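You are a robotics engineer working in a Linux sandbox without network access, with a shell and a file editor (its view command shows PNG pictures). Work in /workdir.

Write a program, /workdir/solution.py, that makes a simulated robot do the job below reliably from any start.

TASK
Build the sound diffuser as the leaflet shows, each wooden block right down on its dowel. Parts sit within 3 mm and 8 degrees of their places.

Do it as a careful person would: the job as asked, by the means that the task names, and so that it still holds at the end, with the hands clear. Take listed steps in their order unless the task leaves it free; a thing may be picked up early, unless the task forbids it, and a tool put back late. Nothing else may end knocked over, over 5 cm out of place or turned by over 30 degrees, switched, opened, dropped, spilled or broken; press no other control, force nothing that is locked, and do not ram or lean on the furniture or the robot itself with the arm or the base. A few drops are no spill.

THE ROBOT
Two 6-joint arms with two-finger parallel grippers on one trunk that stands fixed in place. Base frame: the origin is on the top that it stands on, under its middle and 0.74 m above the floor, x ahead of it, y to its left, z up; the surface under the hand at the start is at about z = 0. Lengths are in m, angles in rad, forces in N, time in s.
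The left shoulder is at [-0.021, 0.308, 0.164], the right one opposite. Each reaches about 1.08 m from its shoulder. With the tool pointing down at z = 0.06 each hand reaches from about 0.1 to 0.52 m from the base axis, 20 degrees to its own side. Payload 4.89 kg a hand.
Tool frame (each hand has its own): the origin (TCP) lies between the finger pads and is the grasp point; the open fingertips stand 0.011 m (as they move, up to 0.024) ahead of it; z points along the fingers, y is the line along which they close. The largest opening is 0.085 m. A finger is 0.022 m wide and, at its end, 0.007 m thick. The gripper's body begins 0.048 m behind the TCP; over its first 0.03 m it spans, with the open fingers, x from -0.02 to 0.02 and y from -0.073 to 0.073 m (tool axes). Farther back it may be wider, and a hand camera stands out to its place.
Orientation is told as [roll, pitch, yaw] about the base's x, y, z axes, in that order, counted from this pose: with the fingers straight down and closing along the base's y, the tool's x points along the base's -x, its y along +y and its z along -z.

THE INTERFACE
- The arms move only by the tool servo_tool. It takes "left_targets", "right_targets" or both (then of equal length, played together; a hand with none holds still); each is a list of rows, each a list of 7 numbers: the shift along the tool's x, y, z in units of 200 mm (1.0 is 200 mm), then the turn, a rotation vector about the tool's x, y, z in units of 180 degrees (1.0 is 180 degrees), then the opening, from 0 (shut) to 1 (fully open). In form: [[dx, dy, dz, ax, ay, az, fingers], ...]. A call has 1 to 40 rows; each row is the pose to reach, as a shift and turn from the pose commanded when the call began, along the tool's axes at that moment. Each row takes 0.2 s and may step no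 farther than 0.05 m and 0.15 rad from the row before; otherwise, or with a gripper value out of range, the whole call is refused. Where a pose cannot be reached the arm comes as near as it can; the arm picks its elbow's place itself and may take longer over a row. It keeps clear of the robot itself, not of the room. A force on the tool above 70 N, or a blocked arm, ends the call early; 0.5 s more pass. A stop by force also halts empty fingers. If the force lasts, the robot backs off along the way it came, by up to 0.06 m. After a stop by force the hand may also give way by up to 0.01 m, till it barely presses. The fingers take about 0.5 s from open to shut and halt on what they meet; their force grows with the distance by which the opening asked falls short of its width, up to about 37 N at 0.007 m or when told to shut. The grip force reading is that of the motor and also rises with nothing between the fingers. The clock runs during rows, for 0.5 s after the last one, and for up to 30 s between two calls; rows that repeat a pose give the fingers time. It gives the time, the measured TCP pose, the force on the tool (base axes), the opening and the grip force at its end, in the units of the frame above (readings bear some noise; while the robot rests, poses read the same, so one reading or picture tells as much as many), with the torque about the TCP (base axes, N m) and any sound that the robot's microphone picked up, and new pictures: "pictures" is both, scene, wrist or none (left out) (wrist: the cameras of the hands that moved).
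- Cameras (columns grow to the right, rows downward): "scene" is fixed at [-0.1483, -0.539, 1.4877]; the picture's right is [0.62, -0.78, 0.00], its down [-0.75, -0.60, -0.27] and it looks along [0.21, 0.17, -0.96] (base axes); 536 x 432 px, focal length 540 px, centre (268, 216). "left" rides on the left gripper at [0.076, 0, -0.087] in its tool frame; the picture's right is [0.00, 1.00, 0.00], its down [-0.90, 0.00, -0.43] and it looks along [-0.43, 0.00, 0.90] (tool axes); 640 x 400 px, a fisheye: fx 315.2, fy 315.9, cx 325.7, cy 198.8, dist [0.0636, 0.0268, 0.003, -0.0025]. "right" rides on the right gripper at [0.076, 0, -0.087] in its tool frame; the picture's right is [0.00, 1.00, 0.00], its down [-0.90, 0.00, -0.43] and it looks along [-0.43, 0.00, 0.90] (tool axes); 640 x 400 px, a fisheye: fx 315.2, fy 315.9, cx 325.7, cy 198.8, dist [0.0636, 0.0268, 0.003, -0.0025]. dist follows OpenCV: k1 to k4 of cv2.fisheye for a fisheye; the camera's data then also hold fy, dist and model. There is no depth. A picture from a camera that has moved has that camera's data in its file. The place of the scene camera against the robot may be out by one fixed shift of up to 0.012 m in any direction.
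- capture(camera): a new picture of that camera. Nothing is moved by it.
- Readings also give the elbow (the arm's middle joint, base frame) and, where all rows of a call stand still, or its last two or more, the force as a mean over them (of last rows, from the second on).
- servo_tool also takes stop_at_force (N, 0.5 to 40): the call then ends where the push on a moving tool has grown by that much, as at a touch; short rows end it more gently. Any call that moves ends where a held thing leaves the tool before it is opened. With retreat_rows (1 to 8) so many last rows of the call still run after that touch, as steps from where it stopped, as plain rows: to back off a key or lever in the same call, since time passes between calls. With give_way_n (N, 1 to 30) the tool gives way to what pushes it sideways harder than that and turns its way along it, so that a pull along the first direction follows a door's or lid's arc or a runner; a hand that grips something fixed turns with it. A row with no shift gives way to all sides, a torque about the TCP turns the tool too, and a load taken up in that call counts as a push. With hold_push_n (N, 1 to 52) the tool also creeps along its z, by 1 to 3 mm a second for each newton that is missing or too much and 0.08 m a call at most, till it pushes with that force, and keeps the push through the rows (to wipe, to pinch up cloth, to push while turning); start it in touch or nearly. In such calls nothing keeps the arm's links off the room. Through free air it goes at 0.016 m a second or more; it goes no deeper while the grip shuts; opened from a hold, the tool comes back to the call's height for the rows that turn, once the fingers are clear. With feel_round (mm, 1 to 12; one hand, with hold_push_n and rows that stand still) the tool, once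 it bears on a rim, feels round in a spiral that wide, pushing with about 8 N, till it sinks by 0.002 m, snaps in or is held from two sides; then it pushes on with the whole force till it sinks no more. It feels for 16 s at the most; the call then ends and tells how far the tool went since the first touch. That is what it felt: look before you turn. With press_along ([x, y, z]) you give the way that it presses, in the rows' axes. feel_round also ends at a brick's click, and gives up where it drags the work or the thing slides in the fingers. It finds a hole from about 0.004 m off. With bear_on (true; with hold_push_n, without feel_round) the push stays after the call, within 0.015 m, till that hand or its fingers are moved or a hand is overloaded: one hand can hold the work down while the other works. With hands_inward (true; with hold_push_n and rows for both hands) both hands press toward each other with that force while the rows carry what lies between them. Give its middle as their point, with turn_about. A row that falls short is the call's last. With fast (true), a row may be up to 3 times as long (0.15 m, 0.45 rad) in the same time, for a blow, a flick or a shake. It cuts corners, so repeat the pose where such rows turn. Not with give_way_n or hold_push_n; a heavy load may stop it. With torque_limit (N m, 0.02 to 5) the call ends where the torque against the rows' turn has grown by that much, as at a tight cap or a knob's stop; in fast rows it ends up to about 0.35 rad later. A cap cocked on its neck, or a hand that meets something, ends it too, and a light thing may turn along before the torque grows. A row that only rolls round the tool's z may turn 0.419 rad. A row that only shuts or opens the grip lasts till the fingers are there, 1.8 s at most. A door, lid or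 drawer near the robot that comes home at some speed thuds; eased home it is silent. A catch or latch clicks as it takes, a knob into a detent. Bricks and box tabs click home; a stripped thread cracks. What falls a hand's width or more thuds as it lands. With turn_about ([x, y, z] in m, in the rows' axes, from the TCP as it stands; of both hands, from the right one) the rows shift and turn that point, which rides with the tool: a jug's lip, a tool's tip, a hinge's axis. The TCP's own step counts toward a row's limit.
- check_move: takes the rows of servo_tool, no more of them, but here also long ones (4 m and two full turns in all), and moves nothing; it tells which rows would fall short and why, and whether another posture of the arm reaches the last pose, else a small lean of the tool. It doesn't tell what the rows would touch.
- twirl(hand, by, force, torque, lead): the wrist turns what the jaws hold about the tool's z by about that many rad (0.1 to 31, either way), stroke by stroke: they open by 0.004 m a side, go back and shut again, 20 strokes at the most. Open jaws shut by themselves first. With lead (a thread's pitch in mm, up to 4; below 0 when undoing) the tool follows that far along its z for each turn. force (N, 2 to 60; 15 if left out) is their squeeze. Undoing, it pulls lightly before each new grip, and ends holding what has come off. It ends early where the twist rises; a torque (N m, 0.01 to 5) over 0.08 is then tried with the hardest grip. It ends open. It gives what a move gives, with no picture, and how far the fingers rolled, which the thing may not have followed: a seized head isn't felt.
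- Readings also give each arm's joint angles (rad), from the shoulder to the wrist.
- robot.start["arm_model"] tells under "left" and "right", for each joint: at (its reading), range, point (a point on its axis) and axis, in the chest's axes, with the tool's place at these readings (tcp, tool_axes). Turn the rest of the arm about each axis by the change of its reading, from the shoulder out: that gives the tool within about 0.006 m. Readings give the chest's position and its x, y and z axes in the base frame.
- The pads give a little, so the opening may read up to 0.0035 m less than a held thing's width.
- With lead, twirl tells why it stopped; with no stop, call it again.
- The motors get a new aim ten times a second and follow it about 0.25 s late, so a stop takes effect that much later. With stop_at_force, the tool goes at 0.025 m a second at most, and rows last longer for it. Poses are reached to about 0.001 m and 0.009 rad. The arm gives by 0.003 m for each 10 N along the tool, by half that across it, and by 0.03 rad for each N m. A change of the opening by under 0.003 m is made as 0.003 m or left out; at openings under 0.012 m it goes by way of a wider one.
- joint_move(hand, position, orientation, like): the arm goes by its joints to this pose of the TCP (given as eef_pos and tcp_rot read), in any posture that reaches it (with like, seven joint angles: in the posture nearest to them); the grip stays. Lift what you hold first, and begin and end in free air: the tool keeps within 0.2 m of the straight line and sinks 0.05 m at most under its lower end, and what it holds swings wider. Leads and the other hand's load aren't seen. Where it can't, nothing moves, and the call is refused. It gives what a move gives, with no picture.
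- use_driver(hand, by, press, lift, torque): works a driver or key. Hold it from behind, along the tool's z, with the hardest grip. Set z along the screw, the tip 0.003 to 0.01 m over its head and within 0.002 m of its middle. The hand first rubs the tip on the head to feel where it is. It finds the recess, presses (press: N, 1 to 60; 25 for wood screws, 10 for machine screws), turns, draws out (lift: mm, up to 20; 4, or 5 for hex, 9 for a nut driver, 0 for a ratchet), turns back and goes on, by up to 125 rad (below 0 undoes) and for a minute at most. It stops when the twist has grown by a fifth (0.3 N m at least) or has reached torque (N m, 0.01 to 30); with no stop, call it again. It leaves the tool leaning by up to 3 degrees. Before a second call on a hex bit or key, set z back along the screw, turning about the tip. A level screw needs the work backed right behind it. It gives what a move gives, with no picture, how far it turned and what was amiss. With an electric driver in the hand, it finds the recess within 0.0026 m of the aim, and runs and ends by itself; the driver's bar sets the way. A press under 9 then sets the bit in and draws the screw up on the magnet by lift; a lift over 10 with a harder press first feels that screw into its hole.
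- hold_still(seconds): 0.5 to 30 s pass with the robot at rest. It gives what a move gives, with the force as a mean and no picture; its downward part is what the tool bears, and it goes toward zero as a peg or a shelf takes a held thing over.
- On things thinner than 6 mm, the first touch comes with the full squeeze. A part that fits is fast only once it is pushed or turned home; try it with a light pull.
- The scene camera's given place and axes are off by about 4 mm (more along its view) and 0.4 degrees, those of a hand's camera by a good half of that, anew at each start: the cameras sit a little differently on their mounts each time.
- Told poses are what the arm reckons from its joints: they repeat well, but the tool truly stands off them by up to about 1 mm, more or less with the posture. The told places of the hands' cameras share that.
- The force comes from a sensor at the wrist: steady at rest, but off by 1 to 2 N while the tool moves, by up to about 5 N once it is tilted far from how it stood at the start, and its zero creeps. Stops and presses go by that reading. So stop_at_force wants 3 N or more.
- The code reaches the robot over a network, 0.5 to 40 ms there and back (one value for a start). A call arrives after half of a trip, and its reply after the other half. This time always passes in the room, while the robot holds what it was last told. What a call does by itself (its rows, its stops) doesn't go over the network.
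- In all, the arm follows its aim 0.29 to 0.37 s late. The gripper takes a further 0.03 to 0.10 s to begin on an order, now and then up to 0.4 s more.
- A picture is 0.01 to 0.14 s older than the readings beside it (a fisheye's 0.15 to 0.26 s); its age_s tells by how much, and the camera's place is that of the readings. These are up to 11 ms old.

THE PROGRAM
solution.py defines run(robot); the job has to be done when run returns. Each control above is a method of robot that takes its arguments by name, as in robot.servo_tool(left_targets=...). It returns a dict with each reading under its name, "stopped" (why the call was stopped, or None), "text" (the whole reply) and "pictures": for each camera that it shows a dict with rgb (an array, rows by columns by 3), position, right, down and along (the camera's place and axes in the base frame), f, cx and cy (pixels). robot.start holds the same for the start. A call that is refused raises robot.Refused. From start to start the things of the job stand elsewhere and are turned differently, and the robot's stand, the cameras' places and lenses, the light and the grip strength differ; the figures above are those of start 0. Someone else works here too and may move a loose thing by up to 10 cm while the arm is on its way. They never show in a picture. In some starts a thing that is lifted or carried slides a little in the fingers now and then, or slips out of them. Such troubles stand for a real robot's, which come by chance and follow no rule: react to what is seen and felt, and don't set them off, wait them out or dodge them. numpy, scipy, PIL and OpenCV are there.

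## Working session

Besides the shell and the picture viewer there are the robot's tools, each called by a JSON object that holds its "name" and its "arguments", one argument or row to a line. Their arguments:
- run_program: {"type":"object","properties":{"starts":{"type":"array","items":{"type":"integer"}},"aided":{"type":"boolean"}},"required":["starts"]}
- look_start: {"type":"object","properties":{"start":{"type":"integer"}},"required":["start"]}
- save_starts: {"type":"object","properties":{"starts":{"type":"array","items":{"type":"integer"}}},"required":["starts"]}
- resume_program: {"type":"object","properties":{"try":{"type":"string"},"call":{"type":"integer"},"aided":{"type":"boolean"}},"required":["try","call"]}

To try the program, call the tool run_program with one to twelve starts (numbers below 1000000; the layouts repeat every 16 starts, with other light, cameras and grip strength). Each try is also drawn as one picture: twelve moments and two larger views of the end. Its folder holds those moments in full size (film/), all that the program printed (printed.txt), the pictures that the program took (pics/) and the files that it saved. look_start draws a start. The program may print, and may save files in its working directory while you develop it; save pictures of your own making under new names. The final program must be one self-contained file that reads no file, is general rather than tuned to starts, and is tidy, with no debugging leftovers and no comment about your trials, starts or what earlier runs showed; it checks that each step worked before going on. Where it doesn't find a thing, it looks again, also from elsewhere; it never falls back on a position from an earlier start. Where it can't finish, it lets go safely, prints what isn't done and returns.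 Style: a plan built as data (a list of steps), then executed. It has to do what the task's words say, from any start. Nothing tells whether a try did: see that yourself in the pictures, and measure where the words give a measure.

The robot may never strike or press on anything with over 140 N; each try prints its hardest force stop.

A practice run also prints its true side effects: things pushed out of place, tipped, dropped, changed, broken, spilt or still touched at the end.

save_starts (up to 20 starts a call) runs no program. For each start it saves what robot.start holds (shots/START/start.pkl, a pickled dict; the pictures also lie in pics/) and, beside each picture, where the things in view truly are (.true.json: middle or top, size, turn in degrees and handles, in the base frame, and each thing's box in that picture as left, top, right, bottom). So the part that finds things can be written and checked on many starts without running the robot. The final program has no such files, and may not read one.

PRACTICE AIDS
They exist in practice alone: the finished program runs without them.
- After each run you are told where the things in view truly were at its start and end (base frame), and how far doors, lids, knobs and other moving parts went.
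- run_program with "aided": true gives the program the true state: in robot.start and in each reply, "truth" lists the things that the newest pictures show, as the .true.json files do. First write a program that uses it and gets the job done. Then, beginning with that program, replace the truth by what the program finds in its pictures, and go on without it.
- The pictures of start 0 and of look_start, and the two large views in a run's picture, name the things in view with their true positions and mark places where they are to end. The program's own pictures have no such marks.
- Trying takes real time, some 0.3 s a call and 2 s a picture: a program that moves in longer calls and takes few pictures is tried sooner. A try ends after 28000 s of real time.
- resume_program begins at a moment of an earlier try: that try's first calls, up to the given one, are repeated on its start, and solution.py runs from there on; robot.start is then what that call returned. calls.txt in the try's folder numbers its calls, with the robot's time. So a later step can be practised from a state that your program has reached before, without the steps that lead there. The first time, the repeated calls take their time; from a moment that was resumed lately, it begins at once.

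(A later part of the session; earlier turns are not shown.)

```bash
cd /workdir; sed -n 152,345p runs/013_start17/log.txt | grep -v "fit_board\|fit_block" | cut -c1-190 | head -120
```

```text
 429.1 PICK right cherry (0.2603 -0.5862 0.0275 y76.2) tilt 0.0 -> (0, 2) (0.2890 0.0091 0.0455 y-88.2)
 440.4   view 47 right (0.2594 -0.5858 0.2008 y-104.2) cpu 43
 446.9   view 48 right (0.2603 -0.5863 0.0923 y-104.2) cpu 43
 449.5    lower False h 0.0000 dz -0.3 [0.1 0.3 0.3 mm -0 3 3 mrad] [-0.3, 0.0, 0.8]
 452.0    stop (0.2602 -0.5855 0.1992 y-104.2) [0.0, 0.8, 0.2] 0.0299 stopped in row 4 (right hand): the held thing left the tool; the commanded pose is now the measured one []
 452.0   ! rise the cherry block slipped from the fingers
 452.0   ! pick the cherry block slipped from the fingers
 455.9   view 49 right (0.2605 -0.5765 0.1836 y-90.2) cpu 43
 455.9    new ['c~ (0.196 -0.578) 0.80/0.28']
 455.9    lacking [0, 0, 0, 0] missing []
 455.9 PICK right cherry (0.1960 -0.5784 0.0200 y7.7) tilt -0.8 -> None (0.1244 0.1938 0.0275 y120.0)
 465.1   view 50 right (0.2265 -0.5745 0.1730 y-172.7) cpu 47
 471.7   view 51 right (0.2272 -0.5742 0.0647 y-173.0) cpu 48
 474.2    lower False h 0.0000 dz 0.4 [0.3 -0.2 -0.3 mm -3 -3 3 mrad] [-1.4, 0.9, -0.6]
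 485.4   view 52 right (0.1308 0.1859 0.2003 y-60.1) cpu 48
 485.4    lacking [0, 1, 0, 0] missing []
 492.5   view 53 right (0.1291 0.1853 0.0790 y-60.2) cpu 48
 492.5    lacking [0, 1, 0, 0] missing []
 495.5    lower True h -0.0120 dz -0.2 [0.4 -0.2 -0.1 mm 0 -2 -3 mrad] [-1.4, 1.0, 0.5]
 498.1 PICK right cherry (0.3833 0.3250 0.0275 y57.9) tilt 0.0 -> (0, 2) (0.2890 0.0091 0.0455 y-88.2)
 505.3   view 54 right (0.3836 0.3244 0.2005 y-122.1) cpu 51
 511.9   view 55 right (0.3842 0.3252 0.0925 y-122.1) cpu 51
 514.5    lower False h 0.0000 dz 0.4 [0.4 -0.1 -0.4 mm 2 3 0 mrad] [-0.6, 0.5, 0.9]
 525.0   view 56 right (0.2886 0.0084 0.2185 y91.8) cpu 52
 531.3   view 57 right (0.2894 0.0104 0.1150 y91.8) cpu 52
 535.1    lower True h -0.0050 dz 0.3 [0.3 -0.4 -0.3 mm -1 -4 5 mrad] [-0.3, 0.8, 1.8]
 538.8   view 58 right (0.2895 0.0094 0.2191 y91.8) cpu 52
 538.8    seat (0, 2) True
 538.8 PICK right cherry (0.1244 0.1938 0.0275 y120.0) tilt 0.0 -> (2, 2) (0.2915 -0.0745 0.0455 y91.8)
 551.0   view 59 right (0.1241 0.1933 0.2011 y-60.0) cpu 54
 557.5   view 60 right (0.1251 0.1932 0.0932 y-60.0) cpu 54
 560.3    lower False h 0.0000 dz -0.4 [0.2 -0.5 0.4 mm -3 -0 1 mrad] [-0.7, 1.0, 0.8]
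 566.9   view 61 right (0.2920 -0.0743 0.2177 y-88.1) cpu 54
 573.2   view 62 right (0.2925 -0.0748 0.1136 y-88.1) cpu 55
 576.2    lower True h -0.0050 dz 14.0 [0.2 0.4 -14.0 mm 1 -1 -4 mrad] [-0.9, 0.8, 1.6]
 593.5    FEEL cherry dz 14.1 [-1.7 1.1 -14.1 mm 0 -2 14 mrad] 
 594.6   view 63 right (0.2913 -0.0726 0.0892 y-89.2) cpu 55
 611.6    FEEL cherry dz 14.0 [-1.8 -1.1 -14.0 mm 5 -9 15 mrad] 
 612.7   view 64 right (0.2930 -0.0725 0.0891 y-89.2) cpu 55
 629.6    FEEL cherry dz 14.2 [-3.6 0.1 -14.2 mm -1 2 13 mrad] 
 630.7   view 65 right (0.2919 -0.0705 0.0893 y-89.1) cpu 55
 637.5   view 66 right (0.2919 -0.0747 0.2155 y-177.4) cpu 55
 643.6   view 67 right (0.2920 -0.0749 0.1138 y-177.4) cpu 55
 646.6    lower True h -0.0050 dz 13.7 [-0.7 -0.1 -13.7 mm -6 3 -5 mrad] [-0.7, 0.4, 1.1]
 663.9    FEEL cherry dz 13.8 [0.8 1.6 -13.8 mm 0 1 7 mrad] 
 665.0   view 68 right (0.2916 -0.0738 0.0892 y-178.6) cpu 55
 681.9    FEEL cherry dz 13.6 [1.8 3.1 -13.6 mm 0 3 7 mrad] 
 683.0   view 69 right (0.2906 -0.0724 0.0890 y-178.6) cpu 55
 700.0    FEEL cherry dz 13.6 [-0.3 3.4 -13.6 mm -10 1 6 mrad] 
 701.1   view 70 right (0.2926 -0.0722 0.0890 y-178.5) cpu 55
 707.9   view 71 right (0.2915 -0.0747 0.2166 y92.4) cpu 55
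 714.1   view 72 right (0.2917 -0.0757 0.1129 y92.0) cpu 55
 717.1    lower True h -0.0050 dz 13.7 [0.4 -0.0 -13.7 mm 2 0 -6 mrad] [-1.3, 0.6, 1.3]
 734.4    FEEL cherry dz 14.1 [1.6 -1.0 -14.2 mm 2 -2 10 mrad] 
 735.5   view 73 right (0.2912 -0.0733 0.0892 y91.1) cpu 56
 752.5    FEEL cherry dz 13.7 [2.2 0.7 -13.8 mm -1 4 8 mrad] 
 753.5   view 74 right (0.2929 -0.0727 0.0889 y91.3) cpu 56
 770.5    FEEL cherry dz 13.8 [4.1 0.2 -13.9 mm 4 -9 6 mrad] 
 771.6   view 75 right (0.2924 -0.0706 0.0890 y91.3) cpu 56
 775.1   view 76 right (0.2914 -0.0761 0.2154 y92.5) cpu 56
 781.3   view 77 right (0.2925 -0.0748 0.1128 y92.5) cpu 56
 784.3    lower True h -0.0050 dz 14.4 [-0.2 0.7 -14.4 mm -1 7 -12 mrad] [-0.5, 0.4, 1.4]
 801.6    FEEL cherry dz 14.2 [1.3 0.0 -14.3 mm 1 6 6 mrad] 
 802.7   view 78 right (0.2923 -0.0733 0.0889 y91.5) cpu 56
 819.6    FEEL cherry dz 14.2 [2.5 -0.8 -14.3 mm 3 -0 7 mrad] 
 820.7   view 79 right (0.2915 -0.0721 0.0889 y91.4) cpu 56
 837.7    FEEL cherry dz 14.2 [3.0 0.8 -14.3 mm -4 10 7 mrad] 
 838.8   view 80 right (0.2930 -0.0717 0.0889 y91.4) cpu 56
 840.3   ! insert the cherry block does not go onto its dowel
 849.4   view 81 right (0.3944 0.3444 0.2004 y-119.8) cpu 56
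 849.4    lacking [0, 1, 0, 0] missing []
 851.8    stop (0.3945 0.3431 0.1709 y-119.8) [0.1, 0.6, 0.6] 0.0299 stopped in row 2 (right hand): the held thing left the tool; the commanded pose is now the measured one []
 851.8   ! lower the cherry block slipped from the fingers
 851.8   ! put_down the cherry block slipped from the fingers
 858.4   view 82 right (0.4037 0.3431 0.1835 y-179.6) cpu 57
 858.4    lacking [0, 1, 0, 0] missing []
 865.2   view 83 right (0.3796 0.3233 0.2523 y-179.6) cpu 62
 865.2    new ['c~ (0.513 0.290) 0.78/0.39']
 865.2    lacking [0, 0, 0, 0] missing []
 897.8   view 84 left (0.3192 -0.1041 0.1852 y149.8) cpu 68
 904.6   view 85 left (0.1843 -0.1254 0.1613 y30.0) cpu 68
 917.3   view 86 left (0.2708 0.0235 0.1619 y-90.2) cpu 69
 926.3   view 87 left (0.3204 -0.1618 0.1616 y120.3) cpu 70
 926.3    miss 0.24 ['0.79', '0.84', '0.82', '0.82']
 926.3    miss 0.24 ['0.79', '0.84', '0.81', '0.82']
 926.3 cal left [0.0 0.6 1.9 mm 0 1 -4 mrad] (0.2709 -0.0762 0.0000 y-88.1)
 926.3 PICK left cherry (0.5127 0.2904 0.0200 y37.1) tilt -0.8 -> None (0.1244 0.2538 0.0275 y120.0)
 936.3   view 88 left (0.5380 0.3082 0.1737 y-142.9) cpu 72
 943.0   view 89 left (0.5380 0.3092 0.0645 y-142.7) cpu 72
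 945.6    lower False h 0.0000 dz 0.6 [0.3 0.1 -0.5 mm 1 -1 3 mrad] [0.0, 1.5, 0.7]
 954.8   view 90 left (0.1295 0.2462 0.2016 y-60.3) cpu 72
 954.8    lacking [0, 1, 0, 0] missing []
 961.9   view 91 left (0.1291 0.2468 0.0804 y-60.1) cpu 73
 961.9    lacking [0, 1, 0, 0] missing []
 964.7    lower True h -0.0120 dz -0.3 [0.8 0.5 -0.2 mm 2 -1 2 mrad] [0.8, 0.4, 1.4]
 967.3 PICK left cherry (0.0531 0.0985 0.0275 y-99.1) tilt 0.0 -> (2, 2) (0.2919 -0.0756 0.0455 y91.9)
 980.1   view 92 left (0.0529 0.0987 0.2009 y80.7) cpu 75
 986.9   view 93 left (0.0536 0.0967 0.0928 y81.2) cpu 76
 989.7    lower False h 0.0000 dz -0.3 [-0.3 -0.3 0.3 mm -0 2 4 mrad] [0.0, 0.4, 0.0]
1002.0   view 94 left (0.2908 -0.0757 0.2186 y-88.3) cpu 76
1008.3   view 95 left (0.2928 -0.0748 0.1143 y-88.3) cpu 76
1012.2    lower True h -0.0050 dz 0.1 [-0.2 -0.1 -0.1 mm 2 2 1 mrad] [-0.7, -0.4, 0.9]
1015.9   view 96 left (0.2920 -0.0739 0.2186 y-88.6) cpu 76
1015.9    seat (2, 2) True
1015.9 PICK left cherry (0.2439 0.1954 0.0275 y98.2) tilt 0.0 -> (3, 3) (0.3354 -0.1165 0.0455 y-88.2)
1021.3   view 97 left (0.2436 0.1951 0.2003 y-81.9) cpu 78
1027.9   view 98 left (0.2450 0.1946 0.0933 y-81.1) cpu 78
1030.6    lower False h 0.0000 dz -0.1 [-0.0 0.4 0.1 mm 0 3 -2 mrad] [0.1, 0.0, 0.7]
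1042.8   view 99 left (0.3350 -0.1165 0.2183 y91.9) cpu 79
1048.0   view 100 left (0.3354 -0.1155 0.1391 y91.9) cpu 79
1053.7    lower True h -0.0050 dz 0.1 [-0.3 -0.1 -0.1 mm -2 -4 -4 mrad] [-0.8, 0.1, 1.0]
1057.4   view 101 left (0.3351 -0.1153 0.2188 y91.9) cpu 79
1057.4    seat (3, 3) True
1057.4 PICK left cherry (0.1244 0.2538 0.0275 y120.0) tilt -0.2 -> (2, 0) (0.2076 -0.0786 0.0455 y-88.2)
1068.7   view 102 left (0.1263 0.2519 0.2020 y-60.1) cpu 80
1075.3   view 103 left (0.1263 0.2510 0.0947 y-60.1) cpu 80
1078.0    lower False h 0.0000 dz -0.0 [0.1 0.2 -0.0 mm -3 -1 4 mrad] [0.2, 0.3, 0.6]
1084.9    stop (0.1940 0.1134 0.2333 y-158.9) [-0.3, -0.1, 0.3] 0.0299 stopped in row 20 (left hand): the held thing left the tool; the commanded pose is now the measured one []
1084.9   ! travel the cherry block slipped from the fingers
1084.9   ! insert the cherry block slipped from the fingers
```

```bash
cd /workdir; cat > lg.py <<'E'
import re,sys,glob,numpy as np
np.set_printoptions(precision=1,suppress=True,linewidth=200)
for f in sorted(glob.glob(f'runs/{sys.argv[1]}_start*/log.txt')):
    L=open(f).read().split('\n');out=[];cur=None
    for l in L:
        if 'PICK' in l:
            p=l.split();cur=[p[3][0]+('L' if p[2]=='left' else '')+('>' if 'None' in l else '')];out.append(cur)
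        elif cur is None: continue
        elif 'SLID' in l: cur.append('SLID'+l[l.index('['):])
        elif 'fit_block' in l:
            v=np.array(re.findall(r'-?\d+\.?\d*',l[l.index('['):]),float)
            if v[6]<.7: cur.append('s%.2f'%v[6])
            elif np.linalg.norm(v[:3])>2 or abs(v[3:6]).max()>40: cur.append(str(v[:6]))
        elif 'FEEL' in l: cur.append('F'+l.split()[4])
        elif 'left the tool' in l: cur.append('DROP')
        elif 'seat' in l and 'False' in l: cur.append('NOSEAT')
        elif '! pick' in l and 'slipped' not in l: cur.append('!')
    print(f.split('/')[1],' '.join(','.join(c) for c in out)[:900],L[-2][:30])
E
python3 lg.py 013
```

```text
013_start17 m m m,F-2.3 m p> m> m c,DROP c> c c,F14.1,F14.0,F14.2,F13.8,F13.6,F13.6,F14.1,F13.7,F13.8,F14.2,F14.2,F14.2,DROP cL>,[  0.6   0.6  -0.8   0.  -95.   -0. ] cL cL cL,DROP 1101.5 END cpu 85
013_start18 m m m c> m> m,F-3.0 p> p> m c c,F-0.8,s0.64 c,[ -4.1   0.3   0.   -0.  254.    0. ],s0.58,s0.58,s0.36,s0.47,s0.33,s0.39 c c p p p p p w w w,s0.59 w,s0.62 w,s0.55 1208.8 END cpu 88
013_start21 m m m,[  0.2   0.8  -2.2  -1.  -19.    2. ] m,s0.69,s0.69,[   1.2    0.3    0.7    0.  -241.    -0. ],s0.54,s0.57,s0.59,s0.45 m,[ -1.8  -0.2  -0.5  -0.  144.   -0. ],s0.58,s0.46,s0.52,s0.52,s0.62,s0.45 c c,F-0.6 c c,DROP  578.5 END cpu 55
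013_start26 m,F-1.7 m,DROP  211.6 END cpu 24
013_start27 m,! m,F-2.0 m,F0.4 m,[ 0.1  0.7 -2.3  1.  11.   1. ] m,DROP  313.4 END cpu 35
013_start28 m m m m,F-2.1 p> w> m c c c c c p p p,[ 0.   0.  -2.2  0.   0.  16. ] p w> p w w,[ 0.  -0.  -0.9  0.   0.  42. ] w w,[  0.    0.   -2.1   0.    0.  -13. ] w 1132.3 END cpu 71
013_start30 m m m mL,F-0.4 cL>,DROP mL,! cL>,! cL>,! cL>,! cL>,! cL>,! cL>,! cL>,! cL>,! cL>,! cL>,! cL>,! cL>,! cL>,! cL>,! cL>,! cL>,! cL>,! cL>,!  469.4 END cpu 74
```

```bash
cd /workdir; for s in 17 21 26 27; do echo == $s; tac runs/013_start$s/log.txt | grep -m1 -B14 "left the tool" | tac | cut -c1-150; done; echo == 30; grep -A16 "left the tool" runs/013_start30/log.txt | cut -c1-150
```

```text
== 17
1084.9    stop (0.1940 0.1134 0.2333 y-158.9) [-0.3, -0.1, 0.3] 0.0299 stopped in row 20 (left hand): the held thing left the tool; the commanded pose
1084.9   ! travel the cherry block slipped from the fingers
1084.9   ! insert the cherry block slipped from the fingers
1089.1   view 104 left (0.2024 0.1182 0.1835 y-149.9) cpu 81
1089.1    new ['c~ (0.079 0.154) 0.84/0.28']
1089.1    lacking [0, 0, 0, 0] missing []
1101.5 END cpu 85
== 21
 560.3    stop (0.1852 -0.1652 0.2028 y-0.2) [-0.8, 0.9, -0.2] 0.03 stopped in row 4 (right hand): the held thing left the tool; the commanded pose is
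 560.3   ! rise the cherry block slipped from the fingers
 560.3   ! pick the cherry block slipped from the fingers
 564.8   view 62 right (0.1767 -0.1650 0.1836 y-0.2) cpu 51
 564.8    new ['c~ (0.234 -0.160) 0.94/0.26']
 564.8    lacking [0, 0, 0, 0] missing []
 578.5 END cpu 55
== 26
 196.4    stop (0.2835 -0.8772 0.1760 y-62.9) [0.4, -0.7, -0.3] 0.0299 stopped in row 4 (right hand): the held thing left the tool; the commanded pose
 196.4   ! rise the maple block slipped from the fingers
 196.4   ! pick the maple block slipped from the fingers
 200.0   view 21 right (0.2792 -0.8682 0.1840 y-59.8) cpu 20
 200.0    new ['m~ (0.297 -0.879) 0.90/0.27']
 200.0    lacking [0, 0, 0, 0] missing []
 211.6 END cpu 24
== 27
 295.8    stop (0.2492 -0.1269 0.1791 y169.9) [0.0, -0.6, -0.4] 0.0299 stopped in row 5 (right hand): the held thing left the tool; the commanded pose
 295.8   ! travel the maple block slipped from the fingers
 295.8   ! insert the maple block slipped from the fingers
 300.3   view 32 right (0.2572 -0.1310 0.1839 y149.9) cpu 30
 300.3    new ['m~ (0.241 -0.069) 0.90/0.27']
 300.3    lacking [0, 0, 0, 0] missing []
 313.4 END cpu 35
== 30
 346.9    stop (0.2261 -0.2732 0.1978 y89.7) [-1.0, 0.4, 0.5] 0.0301 stopped in row 4 (left hand): the held thing left the tool; the commanded pose is
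 346.9   ! rise the cherry block slipped from the fingers
 346.9   ! pick the cherry block slipped from the fingers
 348.0 PICK left maple (0.2204 -0.2040 0.0150 y-8.1) tilt -0.8 -> (4, 2) (0.3117 -0.1266 0.0330 y175.2)
 354.0   view 38 left (0.2092 -0.2034 0.1766 y172.2) cpu 34
 354.0    lacking [0, 1, 0, 0] missing [('cherry', '(0.2261 -0.2732 0.0200 y0.0)')]
 354.0   ! pick the maple block cannot be taken as planned
 355.6 PICK left cherry (0.2261 -0.2732 0.0200 y-90.0) tilt 0.0 -> None (0.2074 0.1454 0.0275 y0.0)
 362.5   view 39 left (0.2266 -0.2726 0.1938 y90.3) cpu 36
 362.5    lacking [0, 1, 0, 0] missing [('cherry', '(0.2261 -0.2732 0.0200 y0.0)')]
 362.5   ! pick the cherry block cannot be taken as planned
 363.9 PICK left cherry (0.2261 -0.2732 0.0200 y-90.0) tilt 0.0 -> None (0.2074 0.1454 0.0275 y0.0)
 368.2   view 40 left (0.2267 -0.2725 0.1925 y90.3) cpu 39
 368.2    lacking [0, 1, 0, 0] missing [('cherry', '(0.2261 -0.2732 0.0200 y0.0)')]
 368.2   ! pick the cherry block cannot be taken as planned
 369.6 PICK left cherry (0.2261 -0.2732 0.0200 y-90.0) tilt 0.0 -> None (0.2074 0.1454 0.0275 y0.0)
 373.3   view 41 left (0.2259 -0.2736 0.1937 y90.3) cpu 41
```

```bash
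cd /workdir; wc -l src/*; cat build.sh; ls runs
```

```text
  168 src/10_geo.py
  207 src/20_arm.py
  168 src/30_see.py
  118 src/35_board.py
  109 src/38_blocks.py
  336 src/40_plan.py
  382 src/50_job.py
   62 src/arm0.py
   59 src/dbg.py
   30 src/e1.py
   44 src/e2.py
   54 src/e3.py
   28 src/e4.py
   20 src/e5.py
   29 src/e6.py
 1814 total
#!/bin/bash
cd /workdir; cat src/[0-9]*.py "$@" > solution.py; python3 -c "compile(open('solution.py').read(),'s','exec')"
002_start14
003_start0
004_start0
005_start0
006_start1
006_start10
006_start12
006_start14
006_start3
006_start5
007_start0
007_start10
007_start11
007_start12
007_start14
007_start2
007_start5
007_start6
008_start1
009_start0
009_start14
009_start5
009_start6
010_start1
010_start13
010_start15
010_start3
010_start4
010_start7
010_start8
010_start9
011_start13
011_start4
011_start9
012_start13
012_start9
013_start17
013_start18
013_start21
013_start26
013_start27
013_start28
013_start30
```

```bash
cd /workdir; cat src/10_geo.py src/20_arm.py
```

```text
"""Build the sound diffuser: twenty wooden blocks, each on its dowel, as the leaflet shows.

The hands' cameras find the board, read the leaflet's view from above and find the blocks.
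The plan is a list of steps, wood by wood in the leaflet's order; each step is seen to have
worked before the next begins. Poses are 4 x 4 matrices in the base frame.
"""
from collections import namedtuple
from dataclasses import dataclass
from itertools import product

import cv2
import numpy as np
from scipy import ndimage
from scipy.optimize import least_squares, linear_sum_assignment
from scipy.spatial.transform import Rotation

# ------------------------------------------------------------------ the kit

SIDE = 0.040
EASING = 0.0013  # the radius of a block's edges
HEIGHT = {"maple": 0.030, "cherry": 0.055, "padauk": 0.080, "walnut": 0.105}  # in the leaflet's order

# The board's frame: under the middle of the dowels, with the tab toward -y.
PITCH = 0.042
CELLS = list(product(range(5), range(4)))  # (column, row); row 0 lies at the tab
FLOOR = 0.018
DOWEL_TOP = 0.032
CHAMFER = (0.0014, 0.0017)  # wide, high
DOWEL_RADIUS = 0.005
RIM = np.array([0.1135, 0.0925, 0.025])  # half length, half width, top
TAB = np.array([0.08, 0.1085, 0.02])  # half length, outer edge, top

# The leaflet's frame: on the bench under its view from above, x to the reader's right.
PAGE = ((-0.337, 0.0, -0.15), (0.084, 0.30, 0.0))  # with the stand behind it
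PAGE_LEAN = 0.525
PRINT_HEIGHT = 0.072  # of the printed board's middle, along the page
PRINT_SCALE = 0.514


class Trouble(Exception):
    """Something did not go as planned."""


# ------------------------------------------------------------------ geometry

UP = np.array([0.0, 0.0, 1.0])
CORNERS = np.array([[1, 1, 1], [-1, 1, 1], [-1, -1, 1], [1, -1, 1]])
FINGERS_DOWN = np.diag([-1.0, 1.0, -1.0, 1.0])
Box = namedtuple("Box", "pose half")


def pose(shift=(0, 0, 0), turn=(0, 0, 0)):
    result = np.eye(4)
    result[:3, :3] = Rotation.from_rotvec(turn).as_matrix()
    result[:3, 3] = shift
    return result


def on_table(x, y, yaw, z=0.0):
    return pose((x, y, z), (0, 0, yaw))


def raised(frame, by):
    return pose((0, 0, by)) @ frame


def tool_pose(position, yaw, tilt=0.0):
    """Fingers down, then leant by tilt toward the camera's side."""
    return pose(position, (0, 0, yaw)) @ FINGERS_DOWN @ pose(turn=(0, tilt, 0))


def into(frame, points):
    """Points of the base frame, in that frame."""
    return (points - frame[:3, 3]) @ frame[:3, :3]


def out_of(frame, points):
    """Points of that frame, in the base frame."""
    return points @ frame[:3, :3].T + frame[:3, 3]


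def difference(start, end):
    """The shift and the turn from one pose to another, in the first one's axes."""
    step = np.linalg.inv(start) @ end
    return step[:3, 3], Rotation.from_matrix(step[:3, :3]).as_rotvec()


def yaw_of(frame):
    return np.arctan2(frame[1, 0], frame[0, 0])


def length(vectors):
    return np.linalg.norm(vectors, axis=-1)


def unit(vectors):
    return vectors / np.maximum(length(vectors), 1e-9)[..., None]


def apart(a, b):
    """The level distance between two poses."""
    return length(a[:2, 3] - b[:2, 3])


def box(frame, low, high):
    low, high = np.array(low), np.array(high)
    return Box(frame @ pose((low + high) / 2), abs(high - low) / 2)


def rod_box(start, end, radius):
    """The box round a rod with rounded ends."""
    along = unit(end - start)
    across = unit(np.cross(along, np.eye(3)[np.argmin(abs(along))]))
    frame = pose((start + end) / 2)
    frame[:3, :3] = np.column_stack([across, np.cross(along, across), along])
    return Box(frame, np.array([0, 0, length(end - start) / 2]) + 0.9 * radius)


def moved(frame, boxes):
    return [Box(frame @ b.pose, b.half) for b in boxes]


def stacked(boxes):
    return np.array([b.pose for b in boxes]).reshape(-1, 4, 4), np.array([b.half for b in boxes]).reshape(-1, 3)


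def box_gaps(poses, halves, others):
    """The gap (up to 0.05 m) from each box to the nearest of the others, by separating axes."""
    gaps = np.full(len(poses), 0.05)
    other_poses, other_halves = stacked(others)
    near = point_gaps(poses[:, :3, 3], others) < length(halves)[:, None] + 0.05
    i, j = np.nonzero(near)
    a, b = poses[i, :3, :3].transpose(0, 2, 1), other_poses[j, :3, :3].transpose(0, 2, 1)
    axes = np.concatenate([a, b, unit(np.cross(a[:, :, None], b[:, None]).reshape(-1, 9, 3))], axis=1)
    span = abs(np.einsum("nak,nk->na", axes, poses[i, :3, 3] - other_poses[j, :3, 3]))
    for sides, half in ((a, halves[i]), (b, other_halves[j])):
        span -= np.einsum("nas,ns->na", abs(axes @ sides.transpose(0, 2, 1)), half)
    np.minimum.at(gaps, i, np.where(length(axes) > 0.5, span, -1).max(axis=1))
    return gaps


def point_gaps(points, boxes):
    """The distance from each point to each box."""
    poses, halves = stacked(boxes)
    local = (points - poses[:, None, :3, 3]) @ poses[:, :3, :3]
    return length(np.maximum(abs(local) - halves[:, None], 0)).T


def rod_gaps(points, rods):
    """The distance from each point to the nearest rod, given as (start, end, radius)."""
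    gaps = []
    for start, end, radius in rods:
        axis, offset = (end - start)[..., None, :], points - start[..., None, :]
        along = np.clip((offset * axis).sum(-1) / (axis * axis).sum(-1), 0, 1)
        gaps.append(length(offset - along[..., None] * axis) - radius)
    return np.min(gaps, axis=0)


def hidden(eye, points, boxes):
    """Tell for each point whether a box stands between it and the eye."""
    poses, halves = stacked(boxes)
    start = (eye - poses[:, None, :3, 3]) @ poses[:, :3, :3]
    way = (points.reshape(-1, 3) - eye) @ poses[:, :3, :3] + 1e-12
    a, b = (-halves[:, None] - start) / way, (halves[:, None] - start) / way
    enter, leave = np.minimum(a, b).max(-1), np.maximum(a, b).min(-1)
    return ((enter < leave) & (enter > 0) & (enter < 1)).any(0).reshape(points.shape[:-1])


# ------------------------------------------------------------------ the arms

UPPER_ARM, FOREARM, ARM_OFFSET, WRIST, HAND = 0.425, 0.392, 0.134, 0.100, 0.242
FULL_OPENING = 0.085
TRUNK = [(np.array([0.0, 0, 0.11]), np.array([-0.17, 0, 0.8]), 0.04),
         (np.array([-0.07, 0, 0.11]), np.array([0.06, 0, 0.11]), 0.03),
         (np.array([0.0, 0, 0.0]), np.array([0.0, 0, 0.06]), 0.05)]


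def fingertip(opening):
    """How far ahead of the TCP the fingertips stand; they swing forward as they close."""
    return np.sqrt(0.0575 ** 2 - (opening / 2 - 0.0057) ** 2) - 0.033


def hand_boxes(opening):
    """The gripper and its camera, in the tool's frame."""
    tool, inner, tip = np.eye(4), opening / 2, fingertip(opening)
    boxes = [box(tool, (-0.04, -0.04, -0.14), (0.04, 0.04, -0.06)),
             box(tool, (0.04, -0.022, -0.125), (0.103, 0.022, -0.078)),
             box(tool, (-0.065, -0.02, -0.13), (-0.04, 0.02, -0.08))]
    for s in (-1, 1):
        boxes += [box(tool, (-0.011, s * inner, tip - 0.038), (0.011, s * (inner + 0.01), tip)),
                  box(tool, (-0.014, s * inner, tip - 0.04), (0.014, s * (inner + 0.018), tip - 0.024)),
                  box(tool, (-0.02, s * (inner - 0.004), tip - 0.062), (0.02, s * (inner + 0.031), tip - 0.04)),
                  box(tool, (-0.02, 0, -0.1), (0.02, s * 0.071, -0.048))]
    return boxes


def tool_gaps(tcps, carried, obstacles):
    """For each tool pose, the gap between the boxes that ride on the tool and the obstacles."""
    poses, halves = stacked(carried)
    gaps = box_gaps((tcps[:, None] @ poses).reshape(-1, 4, 4), np.tile(halves, (len(tcps), 1)), obstacles)
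    return gaps.reshape(len(tcps), -1).min(-1)


class Arm:
    """One arm: its kinematics, its latest readings and the pose that it was last told to take.

    Joint angles are the six that move. The left arm is the mirror image of the right one.
    """

    def __init__(self, robot, side):
        self.robot, self.side = robot, side
        model = robot.start["arm_model"][side]
        self.base = np.add(model["point"][0], robot.start["chest position"])
        self.ranges = np.delete(model["range"], 2, axis=0)
        self.mirror = np.array([1.0, -1.0 if side == "left" else 1.0, 1.0])
        self.mount = np.eye(4)  # the camera's true pose against the told one
        self.calibrated = self.resting = False
        self.load = None  # the block in the fingers, posed in the tool's frame
        self.perch = None  # while the hand is down among the kit: the pose above to go back to
        self.note(robot.start)
        self.aim, self.opening = self.tcp, FULL_OPENING

    def note(self, reply):
        self.reply = reply
        turn = Rotation.from_euler("xyz", reply[self.side + "_tcp_rot"]).as_rotvec()
        self.tcp = pose(reply[self.side + "_eef_pos"], turn) @ FINGERS_DOWN
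        self.angles = np.delete(reply[self.side + "_joint angles"], 2)
        self.width = reply[self.side + "_grip_width"]

    @property
    def holding(self):
        return abs(self.width - SIDE) < 0.004

    def boxes(self):
        """All that rides on the tool, in its frame."""
        return hand_boxes(SIDE) + [self.load.solid] if self.load else hand_boxes(self.opening)

    # kinematics, for many poses at once

    def joints_for(self, tcps):
        """The joint angles for each tool pose; not a number where there are none."""
        tcps = np.asarray(tcps)
        x, z = tcps[..., :3, 0] * self.mirror, tcps[..., :3, 2] * self.mirror
        wrist = (tcps[..., :3, 3] - self.base) * self.mirror - HAND * z
        with np.errstate(invalid="ignore"):
            pan = np.arctan2(wrist[..., 1], wrist[..., 0]) - np.arcsin(ARM_OFFSET / length(wrist[..., :2]))
            ahead = np.stack([np.cos(pan), np.sin(pan), 0 * pan], axis=-1)
            aside = np.cross(UP, ahead)
            link = unit(np.cross(z, aside))
            r, h = ((wrist - WRIST * link) * ahead).sum(-1), (wrist - WRIST * link)[..., 2]
            elbow = np.arccos((r * r + h * h - UPPER_ARM ** 2 - FOREARM ** 2) / (2 * UPPER_ARM * FOREARM))
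            lift = np.arctan2(r, h) - np.arctan2(FOREARM * np.sin(elbow), UPPER_ARM + FOREARM * np.cos(elbow))
            bend = lift + elbow - np.arctan2(-link[..., 2], (link * ahead).sum(-1))
            roll = np.arctan2((x * np.cross(link, z)).sum(-1), -(x * link).sum(-1))
            return np.stack([pan, lift, elbow, bend, np.arccos((z * aside).sum(-1)), roll], axis=-1)

    def posture(self, joints):
        """The tool poses and the links (as rods, from the base out) at these joint angles."""
        pan, lift, elbow, bend, swivel, roll = np.moveaxis(joints, -1, 0)[..., None]
        ahead = np.concatenate([np.cos(pan), np.sin(pan), 0 * pan], axis=-1)
        aside = np.cross(UP, ahead)
        link = np.cos(lift + elbow - bend) * ahead - np.sin(lift + elbow - bend) * UP
        z = np.cross(aside, link) * np.sin(swivel) + aside * np.cos(swivel)
        x = np.cross(link, z) * np.sin(roll) - link * np.cos(roll)
        knee = UPPER_ARM * (np.cos(lift) * UP + np.sin(lift) * ahead)
        cuff = knee + FOREARM * (np.cos(lift + elbow) * UP + np.sin(lift + elbow) * ahead)
        wrist = cuff + ARM_OFFSET * aside + WRIST * link
        rods = [(0 * aside - 0.16 * UP, 0 * aside - 0.01 * UP, 0.075),
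                (0.04 * aside, 0.145 * aside, 0.058),
                (0.14 * aside - 0.06 * knee, 0.14 * aside + knee, 0.062),
                (knee + 0.027 * aside, knee + 0.147 * aside, 0.055),
                (knee + 0.007 * aside, cuff + 0.007 * aside, 0.038),
                (cuff - 0.013 * aside, cuff + 0.127 * aside, 0.04),
                (wrist - 0.11 * link, wrist + 0.01 * link, 0.04),
                (wrist - 0.02 * z, wrist + 0.15 * z, 0.04)]
        x, z = x * self.mirror, z * self.mirror
        tcps = np.zeros(joints.shape[:-1] + (4, 4))
        tcps[..., :3, :] = np.stack([x, np.cross(z, x), z, wrist * self.mirror + self.base + HAND * z], axis=-1)
        tcps[..., 3, 3] = 1
        return tcps, [(a * self.mirror + self.base, b * self.mirror + self.base, r) for a, b, r in rods]

    def joints(self):
        """The joint angles at the commanded pose, with whole turns as the arm reads them."""
        joints = self.joints_for(self.aim)
        if np.isnan(joints).any():
            return self.angles
        return joints + 2 * np.pi * np.round((self.angles - joints) / (2 * np.pi))

    def links(self):
        return self.posture(self.joints())[1]

    def body_gaps(self, joints, other_links):
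        """For each posture, the room left before the arm meets the robot or a joint's end."""
        tcps, rods = self.posture(joints)
        hand = [((0, -0.045, -0.043), (0, 0.045, -0.043), 0.02), ((0.03, 0, -0.1), (0.075, 0, -0.09), 0.022),
                ((0, -0.027, 0.015), (0, 0.027, 0.015), 0.011)]
        hand = [((tcps @ (*a, 1))[:, :3], (tcps @ (*b, 1))[:, :3], r) for a, b, r in hand]
        gaps = [np.minimum(joints - self.ranges[:, 0], self.ranges[:, 1] - joints).min(-1) - 0.05,
                joints[:, 2] - 0.3,
                length(rods[-1][0][:, :2] - self.base[:2]) - ARM_OFFSET - 0.02]
        for index, (start, end, radius) in enumerate(rods[2:] + hand):
            points = np.linspace(start, end, 9, axis=1)
            gaps.append(rod_gaps(points, TRUNK).min(-1) - radius)
            gaps.append(rod_gaps(points, other_links).min(-1) - radius - 0.05)
            if index >= 3:
                gaps.append(rod_gaps(points, rods[:3]).min(-1) - radius - (0.035 if index < 5 else 0.011))
        return np.nan_to_num(np.min(gaps, axis=0), nan=-1.0)

    def link_gaps(self, joints, obstacles):
        """For each posture, the gap between the links and the obstacles."""
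        gaps = np.full(len(joints), 0.05)
        for start, end, radius in self.posture(joints)[1][1:]:
            points = np.linspace(start, end, 7, axis=1).reshape(-1, 3)
            gaps = np.minimum(gaps, point_gaps(points, obstacles).reshape(len(joints), -1).min(-1, initial=1) - radius)
        return gaps

    # motion

    def rows(self, tcps, opening):
        steps = [difference(self.aim, tcp) for tcp in tcps]
        return [[*(shift / 0.2), *(turn / np.pi), opening / FULL_OPENING] for shift, turn in steps]

    def reaches(self, tcp):
        """Ask the robot whether the tool can take this pose."""
        reply = self.robot.check_move(**{self.side + "_targets": self.rows([tcp], self.opening)})
        return "no clear posture" not in reply["text"]

    def follow(self, tcps, opening=None, **options):
        """Go through the poses, one a row. Return why the robot stopped early, if it did."""
        self.opening = self.opening if opening is None else opening
        while tcps:
            rows, count = self.rows(tcps[:40], self.opening), 40
            count = next((n for n, row in enumerate(rows) if length(row[3:6]) > 0.8), count)
            path, tcps = [self.aim] + tcps[:count], tcps[count:]
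            self.note(self.robot.servo_tool(**{self.side + "_targets": rows[:count]}, **options))
            if self.reply["stopped"]:
                way = [between for a, b in zip(path, path[1:]) for between in straight(a, b, 0.0003, 0.003)]
                self.aim = min(way, key=lambda tcp: length(np.concatenate(difference(tcp, self.tcp)) * [5, 5, 5, 1, 1, 1]))
                return self.reply["stopped"]
            self.aim = path[-1]
        return None

    def feel_round(self):
        """Press downward and feel round in a small spiral, till the load sinks."""
        self.follow([self.aim] * 2, hold_push_n=10, feel_round=2.5, press_along=(-self.aim[2, :3]).tolist())
        self.aim, self.perch = self.tcp, raised(self.tcp, self.perch[2, 3] - self.tcp[2, 3])

    def grip(self, opening):
        self.follow([self.aim], opening)

    def picture(self):
        """Let the arm come to rest, take a picture, and learn from the readings where the tool really is."""
        self.follow([self.aim] * 2, pictures="wrist")
        shift, turn = difference(self.aim, self.tcp)
        self.aim = self.aim @ pose(shift, turn if length(turn) > 0.02 else turn / 4)
        return self.reply["pictures"][self.side]


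def straight(start, end, step=0.04, turn_step=0.13):
    shift, turn = difference(start, end)
    count = int(max(length(shift) / step, length(turn) / turn_step)) + 1
    return [start @ pose(shift * k / count, turn * k / count) for k in range(1, count + 1)]


def swing(arm, start, end):
    """The postures, one a row, of an eased straight move of the joints."""
    def eased(count):
        t = np.linspace(0, 1, count + 1)
        return start + (end - start) * (t - 0.5 * np.sin(2 * np.pi * t) / (2 * np.pi))[:, None]

    tcps = arm.posture(eased(40))[0]
    turns = Rotation.from_matrix(tcps[:-1, :3, :3].transpose(0, 2, 1) @ tcps[1:, :3, :3]).magnitude()
    return eased(int(40 * max(length(np.diff(tcps[:, :3, 3], axis=0)).max() / 0.047, turns.max() / 0.142)) + 1)[1:]
```

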